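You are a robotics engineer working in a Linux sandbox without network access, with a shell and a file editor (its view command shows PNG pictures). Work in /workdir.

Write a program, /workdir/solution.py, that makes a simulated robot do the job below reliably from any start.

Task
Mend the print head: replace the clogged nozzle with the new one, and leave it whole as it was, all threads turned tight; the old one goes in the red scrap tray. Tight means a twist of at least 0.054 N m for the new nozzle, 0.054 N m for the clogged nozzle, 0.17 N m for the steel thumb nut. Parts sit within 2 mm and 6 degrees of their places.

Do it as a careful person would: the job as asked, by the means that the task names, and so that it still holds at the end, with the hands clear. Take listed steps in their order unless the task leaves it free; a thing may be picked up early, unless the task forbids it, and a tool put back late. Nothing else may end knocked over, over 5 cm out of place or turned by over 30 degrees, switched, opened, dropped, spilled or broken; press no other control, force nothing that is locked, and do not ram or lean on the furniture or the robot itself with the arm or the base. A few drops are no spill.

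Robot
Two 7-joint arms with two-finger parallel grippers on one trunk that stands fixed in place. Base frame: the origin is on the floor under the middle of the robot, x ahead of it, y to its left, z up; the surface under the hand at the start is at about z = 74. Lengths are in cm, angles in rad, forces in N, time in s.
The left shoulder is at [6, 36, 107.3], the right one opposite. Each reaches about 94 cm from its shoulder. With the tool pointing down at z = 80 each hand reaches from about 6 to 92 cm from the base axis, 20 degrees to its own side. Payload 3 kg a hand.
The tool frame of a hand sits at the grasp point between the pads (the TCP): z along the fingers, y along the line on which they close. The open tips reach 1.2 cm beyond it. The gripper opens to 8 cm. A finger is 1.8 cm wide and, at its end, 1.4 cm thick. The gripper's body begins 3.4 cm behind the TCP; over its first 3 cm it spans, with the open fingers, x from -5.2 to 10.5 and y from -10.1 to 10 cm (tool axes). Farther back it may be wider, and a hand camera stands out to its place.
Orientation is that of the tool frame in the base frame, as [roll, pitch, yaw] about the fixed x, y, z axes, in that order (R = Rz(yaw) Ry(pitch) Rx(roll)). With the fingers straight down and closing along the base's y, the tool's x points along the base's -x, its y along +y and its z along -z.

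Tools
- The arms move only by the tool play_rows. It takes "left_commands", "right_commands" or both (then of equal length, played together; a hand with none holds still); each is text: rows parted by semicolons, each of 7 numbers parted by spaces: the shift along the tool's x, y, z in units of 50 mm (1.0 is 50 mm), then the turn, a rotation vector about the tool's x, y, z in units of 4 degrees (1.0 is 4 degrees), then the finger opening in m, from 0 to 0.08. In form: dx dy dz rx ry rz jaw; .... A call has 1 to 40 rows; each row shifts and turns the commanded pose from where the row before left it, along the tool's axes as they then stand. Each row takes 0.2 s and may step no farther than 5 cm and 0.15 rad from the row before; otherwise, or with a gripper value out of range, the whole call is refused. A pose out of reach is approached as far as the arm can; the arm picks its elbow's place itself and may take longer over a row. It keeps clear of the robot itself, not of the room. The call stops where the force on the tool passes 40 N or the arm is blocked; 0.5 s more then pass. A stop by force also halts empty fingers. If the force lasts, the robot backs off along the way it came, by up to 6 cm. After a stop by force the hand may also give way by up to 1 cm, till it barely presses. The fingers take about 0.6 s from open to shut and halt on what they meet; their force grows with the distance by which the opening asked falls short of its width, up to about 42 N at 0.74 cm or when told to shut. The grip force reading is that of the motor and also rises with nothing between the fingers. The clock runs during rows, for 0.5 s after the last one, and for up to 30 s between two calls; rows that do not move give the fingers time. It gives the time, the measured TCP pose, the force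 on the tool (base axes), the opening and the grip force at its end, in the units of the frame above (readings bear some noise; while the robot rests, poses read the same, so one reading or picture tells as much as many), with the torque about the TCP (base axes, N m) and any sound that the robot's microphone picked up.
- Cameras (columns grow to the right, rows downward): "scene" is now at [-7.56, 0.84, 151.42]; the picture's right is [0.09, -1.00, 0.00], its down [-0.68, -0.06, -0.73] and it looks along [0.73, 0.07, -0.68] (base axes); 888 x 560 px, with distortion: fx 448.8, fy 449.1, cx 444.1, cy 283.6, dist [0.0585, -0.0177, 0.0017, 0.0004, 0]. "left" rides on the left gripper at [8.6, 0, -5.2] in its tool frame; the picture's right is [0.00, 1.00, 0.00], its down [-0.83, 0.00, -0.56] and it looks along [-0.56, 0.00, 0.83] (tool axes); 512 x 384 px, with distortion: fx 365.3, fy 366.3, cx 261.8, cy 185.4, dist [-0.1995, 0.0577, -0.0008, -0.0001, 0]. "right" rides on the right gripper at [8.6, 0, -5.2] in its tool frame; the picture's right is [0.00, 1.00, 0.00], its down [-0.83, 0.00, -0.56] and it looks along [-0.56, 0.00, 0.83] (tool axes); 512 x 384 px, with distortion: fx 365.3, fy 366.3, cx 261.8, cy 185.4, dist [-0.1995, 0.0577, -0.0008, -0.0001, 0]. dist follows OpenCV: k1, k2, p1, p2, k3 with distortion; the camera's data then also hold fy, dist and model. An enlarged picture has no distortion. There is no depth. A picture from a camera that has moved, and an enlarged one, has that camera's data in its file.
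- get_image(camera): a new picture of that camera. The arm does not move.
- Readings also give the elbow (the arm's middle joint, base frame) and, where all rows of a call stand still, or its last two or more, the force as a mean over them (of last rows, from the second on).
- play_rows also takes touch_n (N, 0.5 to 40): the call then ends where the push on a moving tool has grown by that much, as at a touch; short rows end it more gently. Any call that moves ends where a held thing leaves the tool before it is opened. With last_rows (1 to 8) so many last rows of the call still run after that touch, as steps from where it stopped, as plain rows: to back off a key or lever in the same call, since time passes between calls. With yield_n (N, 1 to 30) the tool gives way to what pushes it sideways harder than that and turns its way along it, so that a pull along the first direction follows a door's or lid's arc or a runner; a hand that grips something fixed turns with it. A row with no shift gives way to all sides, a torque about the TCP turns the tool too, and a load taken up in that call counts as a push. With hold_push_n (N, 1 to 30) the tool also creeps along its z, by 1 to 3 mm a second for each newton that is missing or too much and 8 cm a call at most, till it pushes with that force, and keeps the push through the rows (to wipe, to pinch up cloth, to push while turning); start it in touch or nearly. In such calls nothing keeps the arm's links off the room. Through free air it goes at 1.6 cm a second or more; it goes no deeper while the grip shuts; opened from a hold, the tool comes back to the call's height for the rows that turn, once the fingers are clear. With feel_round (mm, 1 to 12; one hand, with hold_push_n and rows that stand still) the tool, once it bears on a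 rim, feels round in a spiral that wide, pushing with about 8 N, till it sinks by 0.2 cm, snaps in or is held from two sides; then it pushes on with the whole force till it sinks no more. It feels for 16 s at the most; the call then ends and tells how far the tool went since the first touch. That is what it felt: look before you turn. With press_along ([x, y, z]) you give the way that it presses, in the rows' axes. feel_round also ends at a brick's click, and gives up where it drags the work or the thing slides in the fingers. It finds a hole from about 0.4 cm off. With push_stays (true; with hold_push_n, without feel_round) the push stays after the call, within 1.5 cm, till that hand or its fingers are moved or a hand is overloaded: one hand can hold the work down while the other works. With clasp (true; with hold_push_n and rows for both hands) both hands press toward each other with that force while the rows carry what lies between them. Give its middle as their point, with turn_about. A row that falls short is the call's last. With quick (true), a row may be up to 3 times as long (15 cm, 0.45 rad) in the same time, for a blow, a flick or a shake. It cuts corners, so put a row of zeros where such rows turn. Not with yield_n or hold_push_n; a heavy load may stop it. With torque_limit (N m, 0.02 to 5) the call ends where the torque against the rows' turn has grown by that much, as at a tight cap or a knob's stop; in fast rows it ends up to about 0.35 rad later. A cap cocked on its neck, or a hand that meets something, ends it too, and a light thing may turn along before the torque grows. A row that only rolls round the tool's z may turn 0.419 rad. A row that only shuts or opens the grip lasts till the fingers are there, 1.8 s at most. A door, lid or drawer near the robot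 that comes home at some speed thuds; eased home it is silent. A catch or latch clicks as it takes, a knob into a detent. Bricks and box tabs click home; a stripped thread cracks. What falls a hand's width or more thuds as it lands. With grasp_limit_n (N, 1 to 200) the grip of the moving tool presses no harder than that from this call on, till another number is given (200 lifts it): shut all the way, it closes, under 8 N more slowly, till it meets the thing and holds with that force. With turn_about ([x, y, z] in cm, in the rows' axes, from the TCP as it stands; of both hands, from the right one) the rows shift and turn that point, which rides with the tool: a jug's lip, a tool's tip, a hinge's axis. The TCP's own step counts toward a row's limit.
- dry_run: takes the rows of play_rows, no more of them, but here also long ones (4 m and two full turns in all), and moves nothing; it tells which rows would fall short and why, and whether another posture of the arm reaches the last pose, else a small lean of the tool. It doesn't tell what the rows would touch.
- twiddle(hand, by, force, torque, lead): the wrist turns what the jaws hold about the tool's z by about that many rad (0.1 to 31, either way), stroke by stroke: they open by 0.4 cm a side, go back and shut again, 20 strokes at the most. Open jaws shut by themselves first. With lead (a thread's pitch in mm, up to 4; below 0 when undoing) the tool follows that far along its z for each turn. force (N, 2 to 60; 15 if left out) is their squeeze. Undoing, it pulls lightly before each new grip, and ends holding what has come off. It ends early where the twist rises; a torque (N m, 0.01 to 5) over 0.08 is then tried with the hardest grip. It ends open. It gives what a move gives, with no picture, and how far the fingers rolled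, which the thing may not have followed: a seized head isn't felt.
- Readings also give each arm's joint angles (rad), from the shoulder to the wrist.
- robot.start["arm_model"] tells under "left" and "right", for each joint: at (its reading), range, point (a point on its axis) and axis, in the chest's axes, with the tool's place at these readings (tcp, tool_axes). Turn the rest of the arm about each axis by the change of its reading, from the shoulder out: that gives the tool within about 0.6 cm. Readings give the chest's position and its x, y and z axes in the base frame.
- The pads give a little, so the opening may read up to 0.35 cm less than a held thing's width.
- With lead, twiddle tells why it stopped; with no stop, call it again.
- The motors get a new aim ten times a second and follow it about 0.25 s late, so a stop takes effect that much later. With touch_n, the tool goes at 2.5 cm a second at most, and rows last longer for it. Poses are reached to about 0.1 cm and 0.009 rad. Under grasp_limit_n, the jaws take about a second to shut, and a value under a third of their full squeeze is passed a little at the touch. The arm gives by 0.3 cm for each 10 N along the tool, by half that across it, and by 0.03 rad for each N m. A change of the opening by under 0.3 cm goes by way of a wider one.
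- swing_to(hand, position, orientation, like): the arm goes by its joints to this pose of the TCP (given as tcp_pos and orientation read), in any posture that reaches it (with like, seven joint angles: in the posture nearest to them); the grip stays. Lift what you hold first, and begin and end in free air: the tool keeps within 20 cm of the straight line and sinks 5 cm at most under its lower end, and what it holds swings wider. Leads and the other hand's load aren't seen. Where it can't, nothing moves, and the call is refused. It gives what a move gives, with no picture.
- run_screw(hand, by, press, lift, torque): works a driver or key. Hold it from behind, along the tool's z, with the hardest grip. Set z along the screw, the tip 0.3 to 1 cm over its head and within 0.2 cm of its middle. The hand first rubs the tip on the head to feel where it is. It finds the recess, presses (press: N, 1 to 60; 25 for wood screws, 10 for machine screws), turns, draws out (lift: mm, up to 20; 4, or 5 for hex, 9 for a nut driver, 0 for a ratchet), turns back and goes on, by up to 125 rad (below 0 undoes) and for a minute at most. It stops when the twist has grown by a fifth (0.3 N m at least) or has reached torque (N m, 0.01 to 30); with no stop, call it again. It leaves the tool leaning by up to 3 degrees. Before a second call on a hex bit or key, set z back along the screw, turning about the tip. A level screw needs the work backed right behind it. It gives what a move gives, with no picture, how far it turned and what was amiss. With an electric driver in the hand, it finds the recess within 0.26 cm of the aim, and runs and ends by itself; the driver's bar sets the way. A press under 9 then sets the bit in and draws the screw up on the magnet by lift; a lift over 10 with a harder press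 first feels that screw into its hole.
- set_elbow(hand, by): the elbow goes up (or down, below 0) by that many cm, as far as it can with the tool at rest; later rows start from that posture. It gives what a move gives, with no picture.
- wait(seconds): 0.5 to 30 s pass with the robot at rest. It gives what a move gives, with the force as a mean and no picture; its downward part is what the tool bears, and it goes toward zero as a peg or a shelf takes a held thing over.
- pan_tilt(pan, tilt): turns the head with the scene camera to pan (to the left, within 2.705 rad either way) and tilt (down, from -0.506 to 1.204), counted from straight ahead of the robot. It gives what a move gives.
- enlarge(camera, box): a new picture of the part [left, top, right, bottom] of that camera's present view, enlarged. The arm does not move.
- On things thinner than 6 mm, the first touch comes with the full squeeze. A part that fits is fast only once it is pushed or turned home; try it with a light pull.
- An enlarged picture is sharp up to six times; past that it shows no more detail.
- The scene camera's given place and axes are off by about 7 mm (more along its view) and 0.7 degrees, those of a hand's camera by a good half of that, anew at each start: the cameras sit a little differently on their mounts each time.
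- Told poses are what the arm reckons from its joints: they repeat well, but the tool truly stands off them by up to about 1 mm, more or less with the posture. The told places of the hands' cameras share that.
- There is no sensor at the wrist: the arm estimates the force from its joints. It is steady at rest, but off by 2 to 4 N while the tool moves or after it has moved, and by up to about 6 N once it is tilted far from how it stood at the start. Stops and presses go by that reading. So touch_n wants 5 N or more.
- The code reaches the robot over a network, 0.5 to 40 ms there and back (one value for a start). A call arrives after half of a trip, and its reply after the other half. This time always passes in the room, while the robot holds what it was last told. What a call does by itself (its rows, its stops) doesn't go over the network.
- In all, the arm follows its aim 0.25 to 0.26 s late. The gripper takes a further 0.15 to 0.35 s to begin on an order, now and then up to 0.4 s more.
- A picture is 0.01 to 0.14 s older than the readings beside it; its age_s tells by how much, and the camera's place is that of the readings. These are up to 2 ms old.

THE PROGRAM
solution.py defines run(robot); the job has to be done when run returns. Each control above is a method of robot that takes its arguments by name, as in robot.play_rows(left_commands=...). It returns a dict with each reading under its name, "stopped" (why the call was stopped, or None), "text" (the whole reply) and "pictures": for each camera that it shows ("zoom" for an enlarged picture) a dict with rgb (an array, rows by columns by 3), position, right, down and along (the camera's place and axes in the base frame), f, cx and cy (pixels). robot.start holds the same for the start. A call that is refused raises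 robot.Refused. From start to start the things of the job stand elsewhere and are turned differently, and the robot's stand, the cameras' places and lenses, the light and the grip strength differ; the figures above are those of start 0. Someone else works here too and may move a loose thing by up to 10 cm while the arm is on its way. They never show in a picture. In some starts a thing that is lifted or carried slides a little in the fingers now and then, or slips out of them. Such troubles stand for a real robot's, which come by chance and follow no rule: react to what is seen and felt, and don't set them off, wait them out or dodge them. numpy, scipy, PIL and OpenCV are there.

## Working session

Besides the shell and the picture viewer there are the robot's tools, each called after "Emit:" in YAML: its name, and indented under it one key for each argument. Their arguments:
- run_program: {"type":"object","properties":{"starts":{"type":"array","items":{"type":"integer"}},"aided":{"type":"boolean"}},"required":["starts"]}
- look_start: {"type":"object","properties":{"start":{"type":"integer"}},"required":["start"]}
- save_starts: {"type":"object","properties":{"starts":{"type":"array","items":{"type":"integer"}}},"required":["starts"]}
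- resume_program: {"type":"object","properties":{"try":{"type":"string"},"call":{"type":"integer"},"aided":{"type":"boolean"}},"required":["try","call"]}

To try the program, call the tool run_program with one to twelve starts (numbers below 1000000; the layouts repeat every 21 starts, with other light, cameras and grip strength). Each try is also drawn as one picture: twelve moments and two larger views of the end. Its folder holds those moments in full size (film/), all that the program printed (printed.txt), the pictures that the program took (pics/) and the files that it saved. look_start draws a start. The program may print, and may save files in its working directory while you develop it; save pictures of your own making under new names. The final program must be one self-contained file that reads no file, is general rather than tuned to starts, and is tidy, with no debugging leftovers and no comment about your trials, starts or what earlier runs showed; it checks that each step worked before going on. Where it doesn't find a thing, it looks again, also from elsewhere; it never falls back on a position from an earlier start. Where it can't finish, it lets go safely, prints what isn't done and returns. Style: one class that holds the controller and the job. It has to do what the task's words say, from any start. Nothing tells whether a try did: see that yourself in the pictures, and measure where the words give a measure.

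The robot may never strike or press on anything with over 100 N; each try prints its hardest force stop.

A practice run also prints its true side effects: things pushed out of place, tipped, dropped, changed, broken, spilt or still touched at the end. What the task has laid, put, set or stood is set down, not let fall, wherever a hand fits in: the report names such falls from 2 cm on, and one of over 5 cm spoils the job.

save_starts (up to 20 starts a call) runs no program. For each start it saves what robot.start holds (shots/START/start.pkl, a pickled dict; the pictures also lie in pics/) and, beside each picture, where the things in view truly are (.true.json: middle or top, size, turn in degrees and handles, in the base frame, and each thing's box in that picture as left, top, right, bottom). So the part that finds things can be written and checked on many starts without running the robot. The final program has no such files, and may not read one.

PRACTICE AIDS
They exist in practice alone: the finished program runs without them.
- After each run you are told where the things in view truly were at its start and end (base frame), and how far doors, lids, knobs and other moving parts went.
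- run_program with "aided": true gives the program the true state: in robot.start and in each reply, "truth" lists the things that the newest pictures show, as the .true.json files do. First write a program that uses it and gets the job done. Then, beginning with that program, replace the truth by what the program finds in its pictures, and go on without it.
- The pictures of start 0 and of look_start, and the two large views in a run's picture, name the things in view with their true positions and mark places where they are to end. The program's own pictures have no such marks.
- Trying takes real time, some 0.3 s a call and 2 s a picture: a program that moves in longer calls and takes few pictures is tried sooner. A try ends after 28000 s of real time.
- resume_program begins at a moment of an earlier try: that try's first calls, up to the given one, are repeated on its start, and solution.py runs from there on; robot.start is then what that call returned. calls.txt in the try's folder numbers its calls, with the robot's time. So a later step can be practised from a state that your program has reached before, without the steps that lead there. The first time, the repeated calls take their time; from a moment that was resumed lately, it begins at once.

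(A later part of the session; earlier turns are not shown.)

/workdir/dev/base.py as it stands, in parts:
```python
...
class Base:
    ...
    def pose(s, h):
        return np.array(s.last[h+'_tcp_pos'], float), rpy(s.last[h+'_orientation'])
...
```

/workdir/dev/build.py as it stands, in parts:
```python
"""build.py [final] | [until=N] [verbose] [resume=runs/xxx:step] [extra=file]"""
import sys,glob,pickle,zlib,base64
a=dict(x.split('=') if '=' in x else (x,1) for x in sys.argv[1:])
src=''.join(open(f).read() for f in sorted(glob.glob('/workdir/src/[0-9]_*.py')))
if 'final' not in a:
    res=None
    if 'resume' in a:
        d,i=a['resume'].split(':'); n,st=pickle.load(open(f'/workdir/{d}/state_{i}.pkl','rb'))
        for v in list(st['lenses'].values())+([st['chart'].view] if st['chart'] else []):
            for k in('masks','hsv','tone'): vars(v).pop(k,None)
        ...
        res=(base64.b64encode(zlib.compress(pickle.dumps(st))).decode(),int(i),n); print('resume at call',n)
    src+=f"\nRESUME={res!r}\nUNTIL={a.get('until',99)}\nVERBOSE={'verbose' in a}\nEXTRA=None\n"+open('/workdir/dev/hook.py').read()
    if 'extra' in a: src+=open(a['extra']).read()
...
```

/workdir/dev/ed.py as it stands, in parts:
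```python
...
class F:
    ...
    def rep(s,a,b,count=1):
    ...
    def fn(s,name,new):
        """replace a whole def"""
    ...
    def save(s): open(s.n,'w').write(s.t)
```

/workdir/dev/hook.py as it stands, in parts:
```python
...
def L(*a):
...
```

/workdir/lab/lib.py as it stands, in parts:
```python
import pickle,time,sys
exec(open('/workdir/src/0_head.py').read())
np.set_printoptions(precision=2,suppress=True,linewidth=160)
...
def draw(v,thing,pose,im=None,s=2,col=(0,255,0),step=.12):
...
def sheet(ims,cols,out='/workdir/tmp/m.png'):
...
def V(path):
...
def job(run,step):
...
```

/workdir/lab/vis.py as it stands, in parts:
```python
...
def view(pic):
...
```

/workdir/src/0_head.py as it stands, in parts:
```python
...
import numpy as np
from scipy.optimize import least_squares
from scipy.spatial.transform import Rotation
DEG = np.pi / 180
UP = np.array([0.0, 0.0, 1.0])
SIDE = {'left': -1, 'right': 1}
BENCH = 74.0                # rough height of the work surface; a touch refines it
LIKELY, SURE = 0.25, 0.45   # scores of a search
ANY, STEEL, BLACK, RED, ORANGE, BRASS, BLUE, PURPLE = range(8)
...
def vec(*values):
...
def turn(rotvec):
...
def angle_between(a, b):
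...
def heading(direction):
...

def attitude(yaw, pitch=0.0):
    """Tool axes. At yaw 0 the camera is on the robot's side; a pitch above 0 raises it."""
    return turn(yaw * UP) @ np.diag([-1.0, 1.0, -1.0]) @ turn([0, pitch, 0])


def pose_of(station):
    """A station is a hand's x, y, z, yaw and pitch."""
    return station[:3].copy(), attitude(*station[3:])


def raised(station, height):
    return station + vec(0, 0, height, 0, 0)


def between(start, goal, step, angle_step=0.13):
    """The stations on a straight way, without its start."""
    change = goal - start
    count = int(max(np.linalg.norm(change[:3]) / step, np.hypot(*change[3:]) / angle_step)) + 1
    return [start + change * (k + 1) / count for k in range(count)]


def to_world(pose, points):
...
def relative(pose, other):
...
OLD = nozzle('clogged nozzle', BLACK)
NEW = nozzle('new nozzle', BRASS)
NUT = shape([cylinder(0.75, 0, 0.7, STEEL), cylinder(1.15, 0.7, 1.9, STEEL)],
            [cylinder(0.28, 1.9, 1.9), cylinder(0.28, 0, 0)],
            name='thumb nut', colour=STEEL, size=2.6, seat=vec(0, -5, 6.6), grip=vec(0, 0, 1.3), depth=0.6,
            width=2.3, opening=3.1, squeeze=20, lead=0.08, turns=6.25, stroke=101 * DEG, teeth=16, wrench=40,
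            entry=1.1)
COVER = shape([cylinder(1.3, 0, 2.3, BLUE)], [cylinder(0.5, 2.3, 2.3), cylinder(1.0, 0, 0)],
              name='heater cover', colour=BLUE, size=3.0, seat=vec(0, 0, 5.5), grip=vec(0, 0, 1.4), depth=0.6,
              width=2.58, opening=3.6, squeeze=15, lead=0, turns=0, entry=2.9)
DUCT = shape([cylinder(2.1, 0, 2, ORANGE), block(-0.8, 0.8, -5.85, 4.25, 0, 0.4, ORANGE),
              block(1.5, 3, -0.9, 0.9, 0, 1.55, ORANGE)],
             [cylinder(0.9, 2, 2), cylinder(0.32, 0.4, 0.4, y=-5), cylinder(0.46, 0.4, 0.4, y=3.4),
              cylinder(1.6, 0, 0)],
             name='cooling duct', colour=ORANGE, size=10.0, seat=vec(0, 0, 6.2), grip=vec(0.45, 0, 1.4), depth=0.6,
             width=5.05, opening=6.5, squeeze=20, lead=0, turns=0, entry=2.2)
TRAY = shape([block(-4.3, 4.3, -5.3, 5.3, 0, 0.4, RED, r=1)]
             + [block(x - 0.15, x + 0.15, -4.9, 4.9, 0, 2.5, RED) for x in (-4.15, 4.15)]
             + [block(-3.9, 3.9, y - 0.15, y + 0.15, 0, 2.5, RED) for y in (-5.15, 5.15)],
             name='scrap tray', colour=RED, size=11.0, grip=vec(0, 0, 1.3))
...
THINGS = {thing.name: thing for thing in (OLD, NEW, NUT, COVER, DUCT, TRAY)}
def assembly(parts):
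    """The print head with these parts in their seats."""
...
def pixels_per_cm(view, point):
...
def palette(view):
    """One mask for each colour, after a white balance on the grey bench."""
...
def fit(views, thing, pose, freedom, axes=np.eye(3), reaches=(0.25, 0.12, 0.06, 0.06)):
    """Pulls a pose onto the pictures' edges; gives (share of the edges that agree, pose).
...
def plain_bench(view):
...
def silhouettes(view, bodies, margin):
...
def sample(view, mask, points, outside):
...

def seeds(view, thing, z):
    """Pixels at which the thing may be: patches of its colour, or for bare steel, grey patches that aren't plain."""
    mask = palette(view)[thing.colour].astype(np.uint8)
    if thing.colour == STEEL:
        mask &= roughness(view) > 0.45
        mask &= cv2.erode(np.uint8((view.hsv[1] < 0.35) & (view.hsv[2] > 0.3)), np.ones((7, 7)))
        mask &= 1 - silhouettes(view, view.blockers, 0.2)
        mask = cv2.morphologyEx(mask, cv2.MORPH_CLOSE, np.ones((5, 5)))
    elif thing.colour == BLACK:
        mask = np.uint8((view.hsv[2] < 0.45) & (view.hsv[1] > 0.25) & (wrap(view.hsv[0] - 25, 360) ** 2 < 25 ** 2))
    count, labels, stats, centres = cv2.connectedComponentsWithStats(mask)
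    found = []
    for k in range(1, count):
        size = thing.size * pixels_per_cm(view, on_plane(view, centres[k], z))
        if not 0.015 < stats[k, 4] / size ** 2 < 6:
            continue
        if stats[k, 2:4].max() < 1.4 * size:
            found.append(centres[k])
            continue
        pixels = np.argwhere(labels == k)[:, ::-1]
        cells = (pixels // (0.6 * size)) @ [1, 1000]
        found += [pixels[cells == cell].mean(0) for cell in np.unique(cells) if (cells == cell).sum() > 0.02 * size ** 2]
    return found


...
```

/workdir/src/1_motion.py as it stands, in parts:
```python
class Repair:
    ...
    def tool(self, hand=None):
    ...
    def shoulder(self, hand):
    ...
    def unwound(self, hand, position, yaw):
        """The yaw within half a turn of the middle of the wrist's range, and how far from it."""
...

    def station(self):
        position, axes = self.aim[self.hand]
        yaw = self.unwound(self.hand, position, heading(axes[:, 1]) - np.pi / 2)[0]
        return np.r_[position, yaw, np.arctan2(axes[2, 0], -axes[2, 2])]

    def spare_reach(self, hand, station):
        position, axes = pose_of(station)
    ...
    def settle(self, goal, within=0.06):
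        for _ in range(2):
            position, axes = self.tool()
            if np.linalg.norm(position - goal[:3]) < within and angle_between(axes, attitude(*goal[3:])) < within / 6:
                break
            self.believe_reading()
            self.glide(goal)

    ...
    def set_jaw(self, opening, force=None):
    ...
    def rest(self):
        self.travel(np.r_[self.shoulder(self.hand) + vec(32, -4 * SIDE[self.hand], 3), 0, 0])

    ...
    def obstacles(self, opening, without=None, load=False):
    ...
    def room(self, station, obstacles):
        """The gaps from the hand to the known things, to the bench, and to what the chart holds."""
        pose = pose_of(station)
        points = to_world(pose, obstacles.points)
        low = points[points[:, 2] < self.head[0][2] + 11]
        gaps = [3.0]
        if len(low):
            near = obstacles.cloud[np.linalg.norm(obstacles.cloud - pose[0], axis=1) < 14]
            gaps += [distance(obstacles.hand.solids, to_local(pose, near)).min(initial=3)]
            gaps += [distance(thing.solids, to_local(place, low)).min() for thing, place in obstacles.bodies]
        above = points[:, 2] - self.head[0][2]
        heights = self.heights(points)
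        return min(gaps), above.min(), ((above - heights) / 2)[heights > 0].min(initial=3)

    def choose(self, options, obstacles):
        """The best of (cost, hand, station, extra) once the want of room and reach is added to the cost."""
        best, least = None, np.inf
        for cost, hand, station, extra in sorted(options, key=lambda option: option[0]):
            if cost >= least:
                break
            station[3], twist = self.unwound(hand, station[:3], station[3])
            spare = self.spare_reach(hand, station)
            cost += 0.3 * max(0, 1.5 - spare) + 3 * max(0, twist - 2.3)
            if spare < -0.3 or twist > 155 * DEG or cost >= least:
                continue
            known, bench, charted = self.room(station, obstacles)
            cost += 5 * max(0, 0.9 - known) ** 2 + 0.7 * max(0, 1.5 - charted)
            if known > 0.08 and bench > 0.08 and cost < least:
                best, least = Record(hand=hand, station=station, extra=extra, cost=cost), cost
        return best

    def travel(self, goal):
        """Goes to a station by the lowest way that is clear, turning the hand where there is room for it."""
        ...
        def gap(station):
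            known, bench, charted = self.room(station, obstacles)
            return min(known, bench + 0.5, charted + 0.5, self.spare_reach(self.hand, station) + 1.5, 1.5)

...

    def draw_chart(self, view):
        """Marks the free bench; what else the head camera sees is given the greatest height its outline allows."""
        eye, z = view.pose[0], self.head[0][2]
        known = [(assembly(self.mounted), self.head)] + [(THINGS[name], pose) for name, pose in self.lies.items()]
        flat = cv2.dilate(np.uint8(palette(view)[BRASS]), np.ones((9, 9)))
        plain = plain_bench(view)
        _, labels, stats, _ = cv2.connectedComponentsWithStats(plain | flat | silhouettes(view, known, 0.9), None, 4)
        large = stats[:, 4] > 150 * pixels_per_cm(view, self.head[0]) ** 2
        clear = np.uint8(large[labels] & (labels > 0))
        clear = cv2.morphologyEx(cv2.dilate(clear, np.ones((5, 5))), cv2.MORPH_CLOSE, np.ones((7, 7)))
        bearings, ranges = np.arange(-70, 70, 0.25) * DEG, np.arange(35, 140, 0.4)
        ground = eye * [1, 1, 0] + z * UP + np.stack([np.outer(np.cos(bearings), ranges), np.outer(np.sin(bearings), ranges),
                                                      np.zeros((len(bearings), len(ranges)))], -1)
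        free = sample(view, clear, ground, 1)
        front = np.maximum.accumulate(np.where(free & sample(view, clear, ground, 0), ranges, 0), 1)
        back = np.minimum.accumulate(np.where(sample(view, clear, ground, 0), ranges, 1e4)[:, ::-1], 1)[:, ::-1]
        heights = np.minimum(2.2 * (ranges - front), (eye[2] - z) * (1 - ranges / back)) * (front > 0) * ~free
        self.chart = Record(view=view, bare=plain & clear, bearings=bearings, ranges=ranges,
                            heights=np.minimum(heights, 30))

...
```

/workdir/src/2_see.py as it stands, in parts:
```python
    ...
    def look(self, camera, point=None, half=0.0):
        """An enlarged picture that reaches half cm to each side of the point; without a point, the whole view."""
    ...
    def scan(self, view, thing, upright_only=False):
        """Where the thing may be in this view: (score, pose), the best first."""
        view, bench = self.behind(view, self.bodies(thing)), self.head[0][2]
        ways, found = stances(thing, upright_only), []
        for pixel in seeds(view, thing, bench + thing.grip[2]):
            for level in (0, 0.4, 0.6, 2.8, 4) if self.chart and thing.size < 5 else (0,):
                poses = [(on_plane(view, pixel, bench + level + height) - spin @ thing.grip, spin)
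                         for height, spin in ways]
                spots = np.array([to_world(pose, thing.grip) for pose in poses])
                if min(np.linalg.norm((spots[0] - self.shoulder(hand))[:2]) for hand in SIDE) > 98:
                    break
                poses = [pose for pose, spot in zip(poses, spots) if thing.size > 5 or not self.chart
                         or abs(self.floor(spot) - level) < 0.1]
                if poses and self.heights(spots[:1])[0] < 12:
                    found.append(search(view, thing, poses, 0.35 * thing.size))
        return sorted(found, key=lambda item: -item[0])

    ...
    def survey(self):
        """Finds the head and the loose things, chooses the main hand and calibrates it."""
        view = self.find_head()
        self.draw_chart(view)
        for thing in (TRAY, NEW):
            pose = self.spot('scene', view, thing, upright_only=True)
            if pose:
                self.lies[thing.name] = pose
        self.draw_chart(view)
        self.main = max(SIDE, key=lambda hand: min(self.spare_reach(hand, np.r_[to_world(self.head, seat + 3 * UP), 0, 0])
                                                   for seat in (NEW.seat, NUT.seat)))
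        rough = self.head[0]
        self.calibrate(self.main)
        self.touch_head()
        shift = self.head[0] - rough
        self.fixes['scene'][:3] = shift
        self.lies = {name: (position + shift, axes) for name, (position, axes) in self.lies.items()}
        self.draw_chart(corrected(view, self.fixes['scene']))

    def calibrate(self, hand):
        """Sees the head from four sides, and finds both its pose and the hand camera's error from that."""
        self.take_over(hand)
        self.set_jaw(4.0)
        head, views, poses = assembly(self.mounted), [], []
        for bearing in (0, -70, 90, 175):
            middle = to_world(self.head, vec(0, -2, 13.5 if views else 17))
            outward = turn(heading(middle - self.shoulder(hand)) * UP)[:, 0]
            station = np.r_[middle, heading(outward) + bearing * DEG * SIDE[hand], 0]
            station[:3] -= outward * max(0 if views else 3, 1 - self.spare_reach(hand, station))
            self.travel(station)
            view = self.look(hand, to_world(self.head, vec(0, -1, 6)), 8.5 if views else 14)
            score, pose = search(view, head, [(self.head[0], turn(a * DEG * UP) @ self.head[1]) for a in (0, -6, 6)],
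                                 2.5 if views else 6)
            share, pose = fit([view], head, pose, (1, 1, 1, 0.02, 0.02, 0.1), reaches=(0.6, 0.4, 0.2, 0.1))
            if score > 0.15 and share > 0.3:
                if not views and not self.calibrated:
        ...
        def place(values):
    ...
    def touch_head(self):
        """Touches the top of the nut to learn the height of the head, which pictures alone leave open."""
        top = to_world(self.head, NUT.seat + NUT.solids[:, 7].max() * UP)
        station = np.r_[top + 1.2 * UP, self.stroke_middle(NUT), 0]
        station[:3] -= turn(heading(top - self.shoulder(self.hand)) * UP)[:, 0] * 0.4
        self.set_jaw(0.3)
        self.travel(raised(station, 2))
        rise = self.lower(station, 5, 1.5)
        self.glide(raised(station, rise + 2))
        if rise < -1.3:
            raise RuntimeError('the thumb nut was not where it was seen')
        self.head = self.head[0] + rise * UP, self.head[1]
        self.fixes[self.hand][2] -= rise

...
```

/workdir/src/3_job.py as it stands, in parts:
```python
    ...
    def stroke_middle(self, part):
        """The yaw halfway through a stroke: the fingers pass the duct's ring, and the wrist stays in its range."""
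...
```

View /workdir/tmp/m.png

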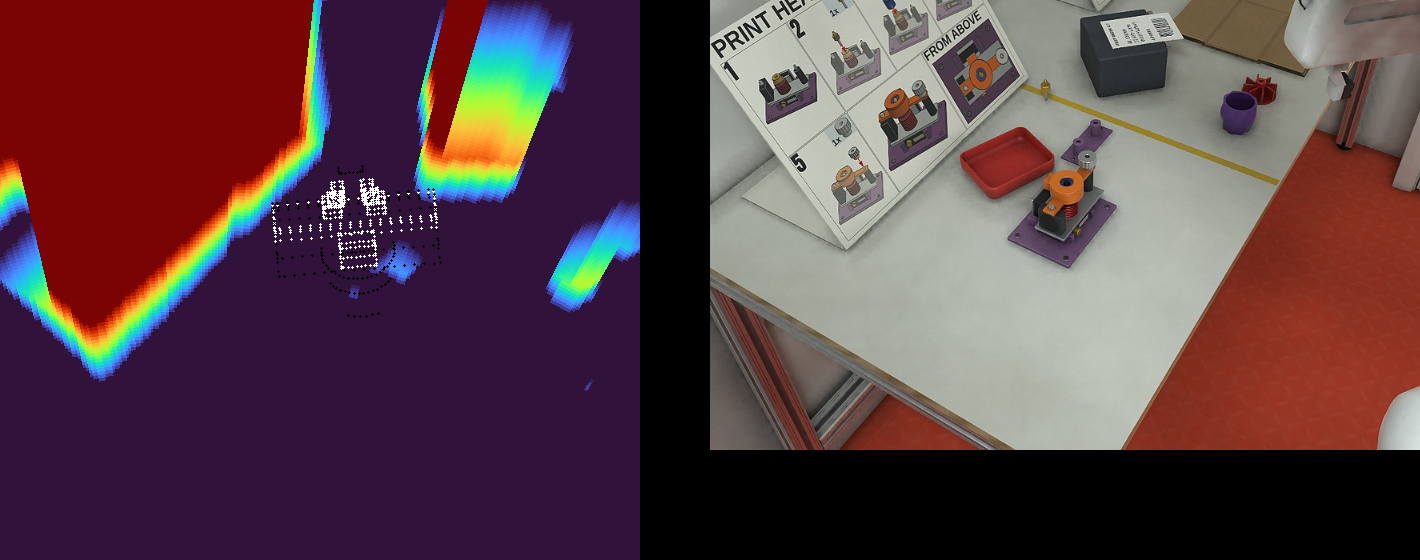

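```bash
cd /workdir && cp -r src src_v1 && cd dev && cat > /tmp/e.py <<'E'
import sys; sys.path.insert(0,'/workdir/dev')
from ed import F
h=F('0_head.py')
h.rep("from scipy.optimize import least_squares","from scipy.ndimage import distance_transform_edt, map_coordinates, median_filter\nfrom scipy.optimize import least_squares")
h.fn('attitude','''
def attitude(yaw, pitch=0.0, roll=0.0):
    """Tool axes. At yaw 0 the camera is on the robot's side; a pitch raises it, a roll tips the closing line."""
    return turn(yaw * UP) @ np.diag([-1.0, 1.0, -1.0]) @ turn([roll, 0, 0]) @ turn([0, pitch, 0])


def station_at(position, yaw=0.0, pitch=0.0, roll=0.0):
    """A station is a hand's position and its three angles."""
    return np.r_[position, yaw, pitch, roll]
''')
h.fn('pose_of','''
def pose_of(station):
    return station[:3].copy(), attitude(*station[3:])
''')
h.rep("station + vec(0, 0, height, 0, 0)","station + station_at(height * UP)")
h.rep("np.hypot(*change[3:]) / angle_step","np.abs(change[3:]).sum() / angle_step")
h.save()

m=F('1_motion.py')
m.fn('station','''
    def station(self):
        position, axes = self.aim[self.hand]
        yaw = self.unwound(self.hand, position, heading(axes[:, 1]) - np.pi / 2)[0]
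        return station_at(position, yaw, np.arctan2(axes[2, 0], -axes[2, 2]), -np.arcsin(axes[2, 1]))
''')
m.fn('play','''
    def reachable(self, station):
        """The pose of a station, leaning a little toward the shoulder where the arm would be stretched."""
        position, axes = pose_of(station)
        lean = np.clip((0.6 - self.spare_reach(self.hand, station)) / 20, 0, 3 * DEG)
        return position, turn(-lean * turn(heading(position - self.shoulder(self.hand)) * UP)[:, 1]) @ axes

    def play(self, stations, jaws=None, **options):
        """Goes through the stations, with one row for each unless that is too long; tells whether it got to the end."""
        rows = []
        for station, jaw in zip(stations, np.broadcast_to(self.jaw[self.hand] if jaws is None else jaws, len(stations))):
            start, goal = self.aim[self.hand], self.reachable(station)
            shift, spin = relative(start, goal)
            spin = Rotation.from_matrix(spin).as_rotvec()
            count = int(max(np.linalg.norm(shift) / 4.9,
                            np.linalg.norm(spin) / (0.415 if np.hypot(*spin[:2]) < 1e-6 else 0.148))) + 1
            for k in range(count):
                numbers = np.r_[shift @ turn(spin * k / count) / count / 5, spin / count / (4 * DEG), jaw / 100]
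                rows.append(' '.join('%.5f' % number for number in numbers.round(5) + 0.0))
            self.aim[self.hand], self.jaw[self.hand] = goal, jaw
        for first in range(0, len(rows), 40):
            self.now = self.robot.play_rows(**{self.hand + '_commands': ';'.join(rows[first:first + 40])}, **options)
            if self.now['stopped']:
                self.aim[self.hand] = self.tool()
                return False
        return True
''')
m.rep("angle_between(axes, attitude(*goal[3:])) < within / 6","angle_between(axes, self.reachable(goal)[1]) < within / 6")
m.rep("self.travel(np.r_[self.shoulder(self.hand) + vec(32, -4 * SIDE[self.hand], 3), 0, 0])","self.travel(station_at(self.shoulder(self.hand) + vec(32, -4 * SIDE[self.hand], 3)))")
m.rep('''        above = points[:, 2] - self.head[0][2]
        heights = self.heights(points)
        return min(gaps), above.min(), ((above - heights) / 2)[heights > 0].min(initial=3)''',
'''        return min(gaps), points[:, 2].min() - self.head[0][2], self.charted_gap(points).min()''')
m.fn('choose','''
    def choose(self, options, obstacles):
        """The best of (cost, hand, station, extra) once the want of room and reach is added to the cost."""
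        best, least = None, 30
        for cost, hand, station, extra in sorted(options, key=lambda option: option[0]):
            if cost >= least:
                break
            station[3], twist = self.unwound(hand, station[:3], station[3])
            spare = self.spare_reach(hand, station)
            cost += 0.3 * max(0, 1.5 - spare) + 3 * max(0, twist - 2.3)
            if spare < -0.4 or twist > 155 * DEG or cost >= least:
                continue
            known, bench, charted = self.room(station, obstacles)
            cost += 5 * max(0, 0.9 - known) ** 2 + 40 * max(0, 0.15 - bench) + 2 * max(0, 1.3 - charted) ** 2
            if cost < least:
                best, least = Record(hand=hand, station=station, extra=extra, cost=cost, gap=min(known, bench)), cost
        return best
''')
m.rep("min(known, bench + 0.5, charted + 0.5,","min(known, bench + 0.5, charted,")
m.fn('heights','''
    def charted_gap(self, points):
        """The distance from each point to the space that unknown things may fill; below 0 inside it."""
        if self.chart is None:
            return np.full(len(points), 3.0)
        return map_coordinates(self.chart.field, ((points - self.chart.corner) / CELL).T, order=1, cval=3.0)
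''')
m.fn('draw_chart','''
    def draw_chart(self, view):
        """Marks the free bench and the space that the things on it may fill, as the head camera sees them."""
        known = [(assembly(self.mounted), self.head)] + [(THINGS[name], pose) for name, pose in self.lies.items()]
        bare, height_at = skyline(view, known, self.head[0])
        corner = self.head[0] - vec(44, 48, 1)
        cells = corner + CELL * np.moveaxis(np.mgrid[:int(88 / CELL), :int(96 / CELL), :1][..., 0], 0, -1)
        heights = height_at(cells)[..., None]
        filled = (np.arange(-1, 32, CELL) < heights) & (heights > 0)
        field = np.where(filled, 0.5 - distance_transform_edt(filled), distance_transform_edt(~filled) - 0.5) * CELL
        self.chart = Record(view=view, bare=bare, corner=corner, field=np.float16(np.minimum(field, 3)).astype(np.float32))
''')
m.save()

h=F('0_head.py')
h.rep("LIKELY, SURE =","CELL = 0.5                  # grid of the chart of obstacles\nLIKELY, SURE =")
h.rep("def seeds(view, thing, z):",'''def skyline(view, known, place):
    """The pixels of bare bench round a place, and a function for the greatest height that the outlines allow.

    Things are taken to rise straight from their foot, except tall sheets of paper, which lean back.
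    """
    eye, plain = view.pose[0], plain_bench(view)
    tape = cv2.dilate(np.uint8(palette(view)[BRASS]), np.ones((9, 9)))
    _, labels, stats, _ = cv2.connectedComponentsWithStats(plain | tape | silhouettes(view, known, 0.9), None, 4)
    large = stats[:, 4] > 150 * pixels_per_cm(view, place) ** 2
    clear = np.uint8(large[labels] & (labels > 0))
    clear = cv2.morphologyEx(cv2.dilate(clear, np.ones((5, 5))), cv2.MORPH_CLOSE, np.ones((7, 7)))
    bearings, ranges = np.arange(-70, 70, 0.25) * DEG, np.arange(35, 140, 0.4)
    ground = np.r_[eye[:2], place[2]] + ranges[:, None] * np.c_[np.cos(bearings), np.sin(bearings), 0 * bearings][:, None]
    free = sample(view, clear, ground, 0)
    front = np.maximum.accumulate(np.where(free, ranges, 0), 1)
    back = np.minimum.accumulate(np.where(free, ranges, 1e4)[:, ::-1], 1)[:, ::-1]
    heights = (eye[2] - place[2]) * (1 - ranges / back) * (front > 0) * ~sample(view, clear, ground, 1)
    pale = sample(view, np.uint8((view.hsv[1] < 0.2) & (view.hsv[2] > 0.8)), ground, 0) & ~free & (ranges - front < 2.5)
    paper = (np.maximum.accumulate(np.where(pale, ranges, 0), 1) > front + 0.5) | (ranges - front < 0.9)
    leaning = median_filter(np.uint8(paper & (back - front > 30)), (15, 1)) > 0
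    heights = np.where(leaning, np.minimum(heights, 2.2 * (ranges - front)), heights)

    def height_at(points):
        x, y, _ = np.moveaxis(points - eye, -1, 0)
        index = [np.interp(values, axis, np.arange(len(axis)))
                 for values, axis in ((np.arctan2(y, x), bearings), (np.hypot(x, y), ranges))]
        return map_coordinates(heights, index, order=0)

    return plain & clear, height_at


def seeds(view, thing, z):''')
h.save()
s=F('2_see.py')
s.rep("if poses and self.heights(spots[:1])[0] < 12:","if poses and self.charted_gap(spots[:1])[0] > -4:")
s.rep("np.r_[to_world(self.head, seat + 3 * UP), 0, 0]","station_at(to_world(self.head, seat + 3 * UP))")
s.rep("station = np.r_[middle, heading(outward) + bearing * DEG * SIDE[hand], 0]","station = station_at(middle, heading(outward) + bearing * DEG * SIDE[hand])")
s.rep("station = np.r_[top + 1.2 * UP, self.stroke_middle(NUT), 0]","station = station_at(top + 1.2 * UP, self.stroke_middle(NUT))")
s.save()
E
python3 /tmp/e.py && cd ../lab && cat > t1.py <<'E'
from lib import *
def chartim(j,s=5):
    f=j.chart.field; h=((f<0).sum(2)*CELL)[::-1,::-1]
    im=cv2.applyColorMap(np.uint8(np.clip(h*14,0,255)),cv2.COLORMAP_TURBO)
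    return cv2.resize(im,None,fx=2,fy=2,interpolation=cv2.INTER_NEAREST)
ims=[]
for s in (1,2,5,7,10,12,14,20):
    j=job('021_start%d'%s,1); t=time.time(); j.draw_chart(j.chart.view); print(time.time()-t); ims.append(chartim(j))
sheet(ims,4)
E
python3 t1.py
```

```text
0.8040652275085449
0.7068665027618408
0.6570682525634766
0.7523007392883301
0.745255708694458
0.8538908958435059
0.8716392517089844
0.8153376579284668
```

View /workdir/tmp/m.png

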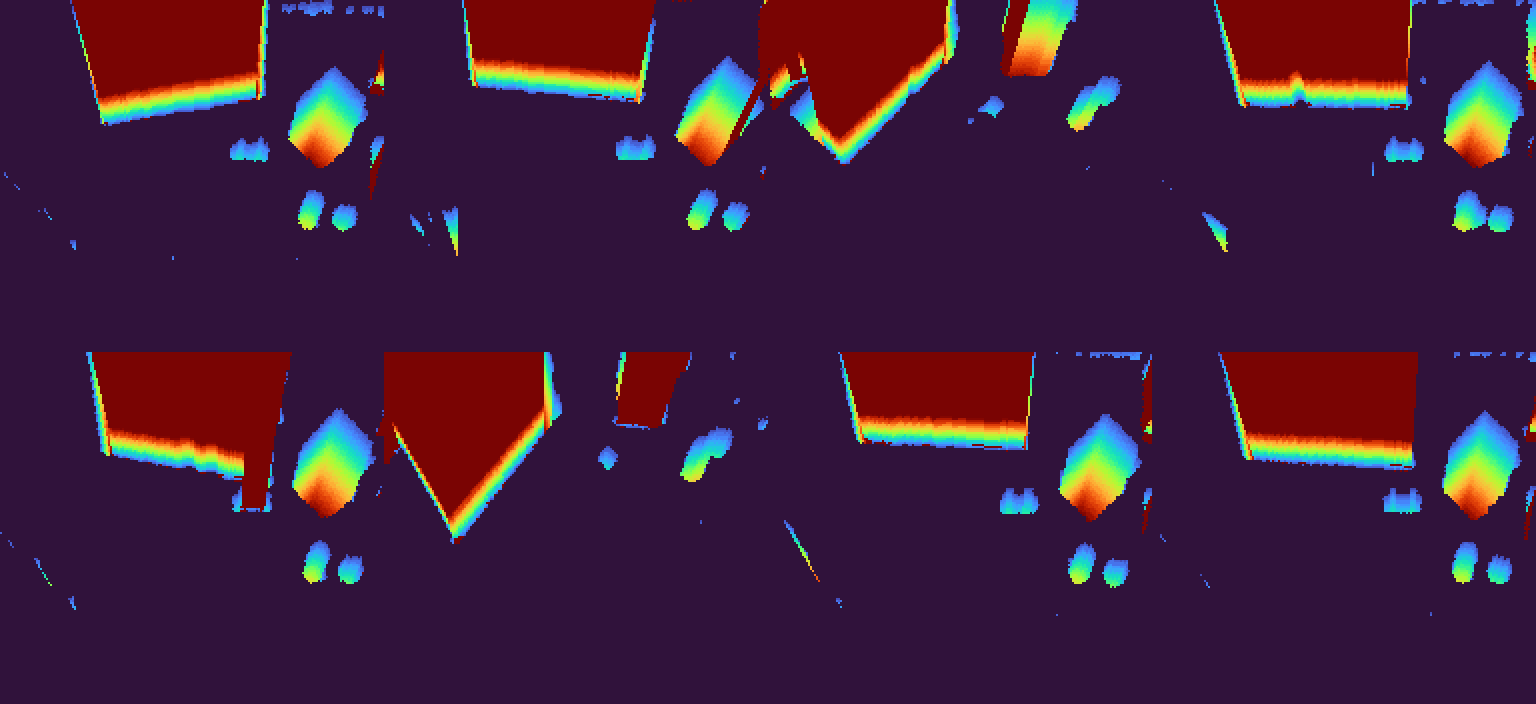

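```bash
cd /workdir/dev && cat > /tmp/e.py <<'E'
import sys; sys.path.insert(0,'/workdir/dev')
from ed import F
h=F('0_head.py')
a=h.t.index("    front = np.maximum.accumulate(np.where(free, ranges, 0), 1)"); b=h.t.index("    def height_at(points):")
h.t=h.t[:a]+'''    pale = sample(view, np.uint8((view.hsv[1] < 0.2) & (view.hsv[2] > 0.8)), ground, 0)

    def last(marks):
        return np.maximum.accumulate(np.where(marks, ranges, 0), 1)

    def bound(marks):
        beyond = np.minimum.accumulate(np.where(marks, ranges, 1e4)[:, ::-1], 1)[:, ::-1]
        return (eye[2] - place[2]) * (1 - ranges / beyond)

    front = last(free)
    pale &= ranges - front > 0.5
    walls = median_filter(bound(free | pale) * (last(pale) <= front), (7, 1))
    heights = np.minimum(bound(free), np.maximum(walls, 2.2 * (ranges - front)))
    heights *= (front > 0) & ~sample(view, clear, ground, 1)

'''+h.t[b:]
h.rep("Things are taken to rise straight from their foot, except tall sheets of paper, which lean back.","Dark things are taken to rise straight from their foot, and sheets of paper to lean back.")
h.save()
E
python3 /tmp/e.py && cd ../lab && python3 t1.py >/dev/null && python3 -c "
import cv2; i=cv2.imread('/workdir/tmp/m.png'); cv2.imwrite('/workdir/tmp/m.png',cv2.resize(i,None,fx=.7,fy=.7,interpolation=cv2.INTER_AREA))"
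```

```text
(no output)
```

View /workdir/tmp/m.png

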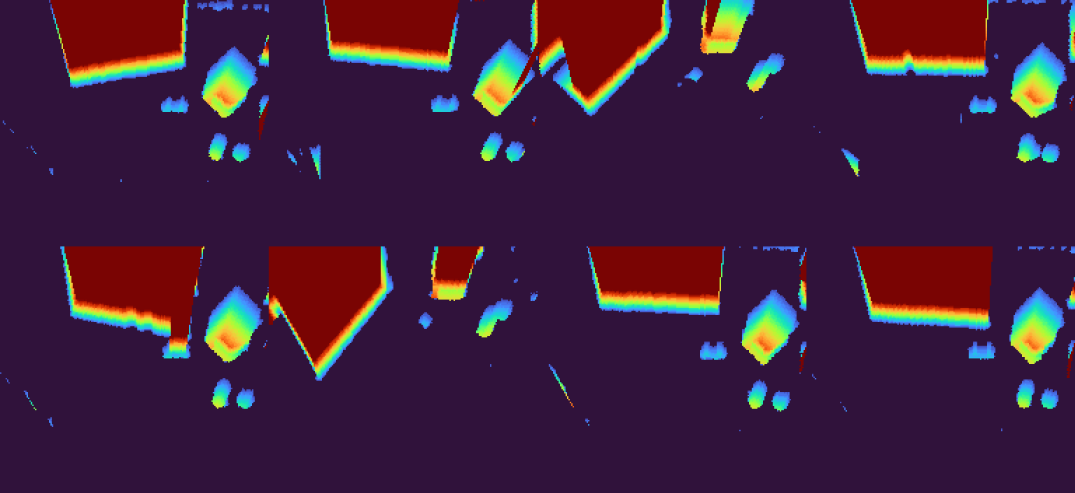

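```bash
cd /workdir && cat > dev/x_cal.py <<'E'
def EXTRA(job):
    rs=np.random.RandomState(1); hand=job.hand; job.set_jaw(3.0)
    def visit(target,n,low,half,tag):
        done=0; yaws=np.linspace(-95,190,n)
        for k in range(n):
            for tries in range(200):
                yaw=heading(target-job.shoulder(hand))+yaws[k]*DEG*SIDE[hand]
                pitch,roll=rs.choice([-15,0,0,20,35])*DEG,rs.choice([-15,0,0,15])*DEG
                R=attitude(yaw,pitch,roll); d=[11,14,18,23][k%4]+rs.rand()*2+tries*.03
                ray=R@turn(np.r_[rs.uniform(-.2,.2),rs.uniform(-.3,.1),0])@vec(-.56,0,.83)
                st=station_at(target-ray*d-R@vec(8.6,0,-5.2),yaw,pitch,roll)
                if job.spare_reach(hand,st)>1 and min(job.room(st,job.obstacles(3.0)))>1.2: break
            else: continue
            job.travel(st); v=job.look(hand,target,half); L('VIEW',tag,v.id,st[:3],st[3:]/DEG)
    visit(to_world(job.head,vec(0,-1,5)),20,10,9,'head')
    visit(to_world(job.lies[NEW.name],NEW.grip),8,5,4,'new')
    visit(to_world(job.lies[TRAY.name],TRAY.grip),4,5,9,'tray')
E
python3 dev/build.py until=1 extra=dev/x_cal.py
```

```text
(no output)
```

Emit:
run_program:
  starts: [3,13,18,19]
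  aided: true

```text
start 3: the program ran to its end; ended at 163 s after 94 calls; force stops 0; side effects: none; picture: runs/022_start3/film.png
truly, at the start (base frame, cm): cooling duct middle [76.4, -4.8, 81.2], turned -90.0 degrees; new nozzle middle [71.4, -13.8, 76.0], turned 158.0 degrees; silicone heater cover middle [76.0, -4.0, 80.7], turned -90.0 degrees; steel thumb nut middle [76.0, -9.0, 81.5], turned -90.0 degrees; clogged nozzle middle [76.0, -4.0, 80.4], turned -90.0 degrees; red scrap tray top [77.0, 11.5, 74.4], turned -90.0 degrees; printed plant pot middle [65.0, -34.0, 76.4], turned -90.0 degrees; printed impeller middle [65.0, -43.0, 75.3], turned -70.0 degrees; shipping label middle [84.2, -39.3, 81.5], turned -45.0 degrees; red scrap tray middle [77.0, 11.5, 75.2], turned -90.0 degrees; label feeder middle [86.1, -37.4, 77.7], turned -45.0 degrees
truly, at the end (base frame, cm): cooling duct middle [76.4, -4.8, 81.2], turned -90.0 degrees; new nozzle middle [71.4, -13.8, 76.0], turned 158.0 degrees; silicone heater cover middle [76.0, -4.0, 80.7], turned -90.0 degrees; steel thumb nut middle [76.0, -9.0, 81.5], turned -90.0 degrees; clogged nozzle middle [76.0, -4.0, 80.4], turned -90.0 degrees; red scrap tray top [77.0, 11.5, 74.4], turned -90.0 degrees; red scrap tray middle [77.0, 11.5, 75.2], turned -90.0 degrees; leaflet middle [102.3, -1.4, 87.3], turned -88.0 degrees
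truly, parts that move: small shipping carton left wall turns from 90 (shut) to 0 (open) degrees: 2 at the start, 2 to 2 on the way, 2 at the end; small shipping carton left bottom flap turns from 90 (shut) to 0 (open) degrees: 0 at the start, 0 to 0 on the way, 0 at the end; small shipping carton left top flap turns from 90 (shut) to 0 (open) degrees: 0 at the start, 0 to 0 on the way, 0 at the end
done #94 t163 real 211

start 13: the program ran to its end; ended at 166 s after 96 calls; force stops 0; side effects: none; picture: runs/022_start13/film.png
truly, at the start (base frame, cm): cooling duct middle [76.4, 0.2, 81.2], turned -90.0 degrees; new nozzle middle [65.1, -19.9, 76.0], turned -38.0 degrees; silicone heater cover middle [76.0, 1.0, 80.7], turned -90.0 degrees; steel thumb nut middle [76.0, -4.0, 81.5], turned -90.0 degrees; clogged nozzle middle [76.0, 1.0, 80.4], turned -90.0 degrees; red scrap tray top [77.0, 16.5, 74.4], turned -90.0 degrees; printed plant pot middle [65.0, -29.0, 76.4], turned -90.0 degrees; printed impeller middle [65.0, -38.0, 75.3], turned -70.0 degrees; red scrap tray middle [77.0, 16.5, 75.2], turned -90.0 degrees; shipping label middle [84.2, -34.3, 81.5], turned -45.0 degrees
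truly, at the end (base frame, cm): cooling duct middle [76.4, 0.2, 81.2], turned -90.0 degrees; new nozzle middle [65.1, -19.9, 76.0], turned -38.0 degrees; silicone heater cover middle [76.0, 1.0, 80.7], turned -90.0 degrees; steel thumb nut middle [76.0, -4.0, 81.5], turned -90.0 degrees; clogged nozzle middle [76.0, 1.0, 80.4], turned -90.0 degrees; red scrap tray top [77.0, 16.5, 74.4], turned -90.0 degrees; red scrap tray middle [77.0, 16.5, 75.2], turned -90.0 degrees; leaflet middle [102.4, 5.9, 87.3], turned -93.0 degrees; printed plant pot middle [65.0, -29.0, 76.4], turned -90.0 degrees
truly, parts that move: small shipping carton left bottom flap turns from 90 (shut) to 0 (open) degrees: 0 at the start, 0 to 0 on the way, 0 at the end; small shipping carton left wall turns from 90 (shut) to 0 (open) degrees: 2 at the start, 2 to 2 on the way, 2 at the end; small shipping carton left top flap turns from 90 (shut) to 0 (open) degrees: 0 at the start, 0 to 0 on the way, 0 at the end; small shipping carton front bottom flap turns from 90 (shut) to 0 (open) degrees: 0 at the start, 0 to 0 on the way, 0 at the end; small shipping carton front top flap turns from 90 (shut) to 0 (open) degrees: 0 at the start, 0 to 0 on the way, 0 at the end
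done #96 t166 real 216

start 18: the program ran to its end; ended at 162 s after 89 calls; force stops 0; side effects: none; picture: runs/022_start18/film.png
truly, at the start (base frame, cm): cooling duct middle [76.4, 10.2, 81.2], turned -90.0 degrees; new nozzle middle [68.7, 19.8, 76.0], turned -70.0 degrees; silicone heater cover middle [76.0, 11.0, 80.7], turned -90.0 degrees; steel thumb nut middle [76.0, 6.0, 81.5], turned -90.0 degrees; clogged nozzle middle [76.0, 11.0, 80.4], turned -90.0 degrees; red scrap tray top [77.0, 26.5, 74.4], turned -90.0 degrees; printed plant pot middle [65.0, -19.0, 76.4], turned -90.0 degrees; shipping label middle [84.2, -24.3, 81.5], turned -45.0 degrees; red scrap tray middle [77.0, 26.5, 75.2], turned -90.0 degrees; printed impeller middle [65.0, -28.0, 75.3], turned -70.0 degrees; label feeder middle [86.1, -22.4, 77.7], turned -45.0 degrees
truly, at the end (base frame, cm): cooling duct middle [76.4, 10.2, 81.2], turned -90.0 degrees; new nozzle middle [68.7, 19.8, 76.0], turned -70.0 degrees; silicone heater cover middle [76.0, 11.0, 80.7], turned -90.0 degrees; steel thumb nut middle [76.0, 6.0, 81.5], turned -90.0 degrees; clogged nozzle middle [76.0, 11.0, 80.4], turned -90.0 degrees; red scrap tray top [77.0, 26.5, 74.4], turned -90.0 degrees; red scrap tray middle [77.0, 26.5, 75.2], turned -90.0 degrees; leaflet middle [102.1, 11.2, 87.3], turned -97.0 degrees; small shipping carton left bottom flap middle [64.5, -43.0, 74.8], turned to 0.0 degrees (shut 90.0, open 0.0); small shipping carton front bottom flap middle [64.1, -46.5, 74.2], turned to 0.0 degrees (shut 90.0, open 0.0)
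truly, parts that move: small shipping carton left bottom flap turns from 90 (shut) to 0 (open) degrees: 0 at the start, 0 to 0 on the way, 0 at the end; small shipping carton front bottom flap turns from 90 (shut) to 0 (open) degrees: 0 at the start, 0 to 0 on the way, 0 at the end
done #89 t162 real 217

start 19: the program ran to its end; ended at 181 s after 93 calls; force stops 0; side effects: none; picture: runs/022_start19/film.png
truly, at the start (base frame, cm): cooling duct middle [75.1, -2.3, 81.2], turned -45.0 degrees; new nozzle middle [68.6, -8.4, 76.0], turned 176.0 degrees; silicone heater cover middle [74.2, -2.1, 80.7], turned -45.0 degrees; steel thumb nut middle [77.8, -5.7, 81.5], turned -45.0 degrees; clogged nozzle middle [74.2, -2.1, 80.4], turned -45.0 degrees; red scrap tray top [64.0, 9.5, 74.4], turned -45.0 degrees; red scrap tray middle [64.0, 9.5, 75.2], turned -45.0 degrees; leaflet middle [94.5, 17.1, 87.3], turned -57.0 degrees
truly, at the end (base frame, cm): cooling duct middle [75.1, -2.3, 81.2], turned -45.0 degrees; new nozzle middle [68.6, -8.4, 76.0], turned 176.0 degrees; silicone heater cover middle [74.2, -2.1, 80.7], turned -45.0 degrees; steel thumb nut middle [77.8, -5.7, 81.5], turned -45.0 degrees; clogged nozzle middle [74.2, -2.1, 80.4], turned -45.0 degrees; red scrap tray top [64.0, 9.5, 74.4], turned -45.0 degrees; red scrap tray middle [64.0, 9.5, 75.2], turned -45.0 degrees; leaflet middle [94.5, 17.1, 87.3], turned -57.0 degrees
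done #93 t181 real 240
```

```bash
cd /workdir/lab && grep -h "fix \[" ../runs/022_*/log.txt; cat > t2.py <<'E'
from lib import *
import re
def views(run,tag): return [V(f'/workdir/runs/{run}/view_{m}.pkl') for m in re.findall(r'VIEW %s (\d+)'%tag,open(f'/workdir/runs/{run}/log.txt').read())]
if __name__=='__main__':
    head=assembly([OLD,COVER,DUCT,NUT]); ims=[]
    vs=views('022_start13','head')
    for v in [vs[k] for k in (0,1,4,8,12,13)]:
        sh,p=fit([v],head,v.d['head'],(1,1,1,.03,.03,.05),reaches=(.5,.3,.15,.08,.06)); print(sh,p[0])
        ims.append(draw(v,head,p,s=1.25,step=.25))
    sheet(ims,3)
E
python3 t2.py
```

```text
    fix [ 0.07  0.02 -0.27] [-0.01  0.11 -0.03] head [76.06  1.08 74.  ] 0.35
    fix [ 0.07  0.02 -0.32] [-0.01  0.11 -0.03] head [76.06  1.08 74.05] 0.35
    fix [-1.    0.58  1.  ] [-0.93 -0.74  2.44] head [76.12 10.9  74.  ] -2.69
    fix [-1.    0.58  1.01] [-0.93 -0.74  2.44] head [76.12 10.9  73.99] -2.69
    fix [ 0.4   0.01 -0.2 ] [-0.08  0.33 -0.56] head [74.22 -2.16 74.  ] 45.27
    fix [ 0.4   0.01 -0.3 ] [-0.08  0.33 -0.56] head [74.22 -2.16 74.1 ] 45.27
    fix [ 0.67 -0.01 -0.32] [ 0.35 -0.6  -0.28] head [76.   -4.01 74.  ] 0.75
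    fix [ 0.67 -0.01 -0.34] [ 0.35 -0.6  -0.28] head [76.   -4.01 74.02] 0.75
0.717687074829932 [76.04  1.   73.96]
0.7015384615384616 [75.91  1.19 74.07]
0.7884393063583816 [76.14  1.12 73.99]
0.7797202797202797 [76.06  1.17 73.94]
0.7116704805491991 [76.1   1.3  73.91]
0.7191011235955056 [76.05  1.23 73.93]
```

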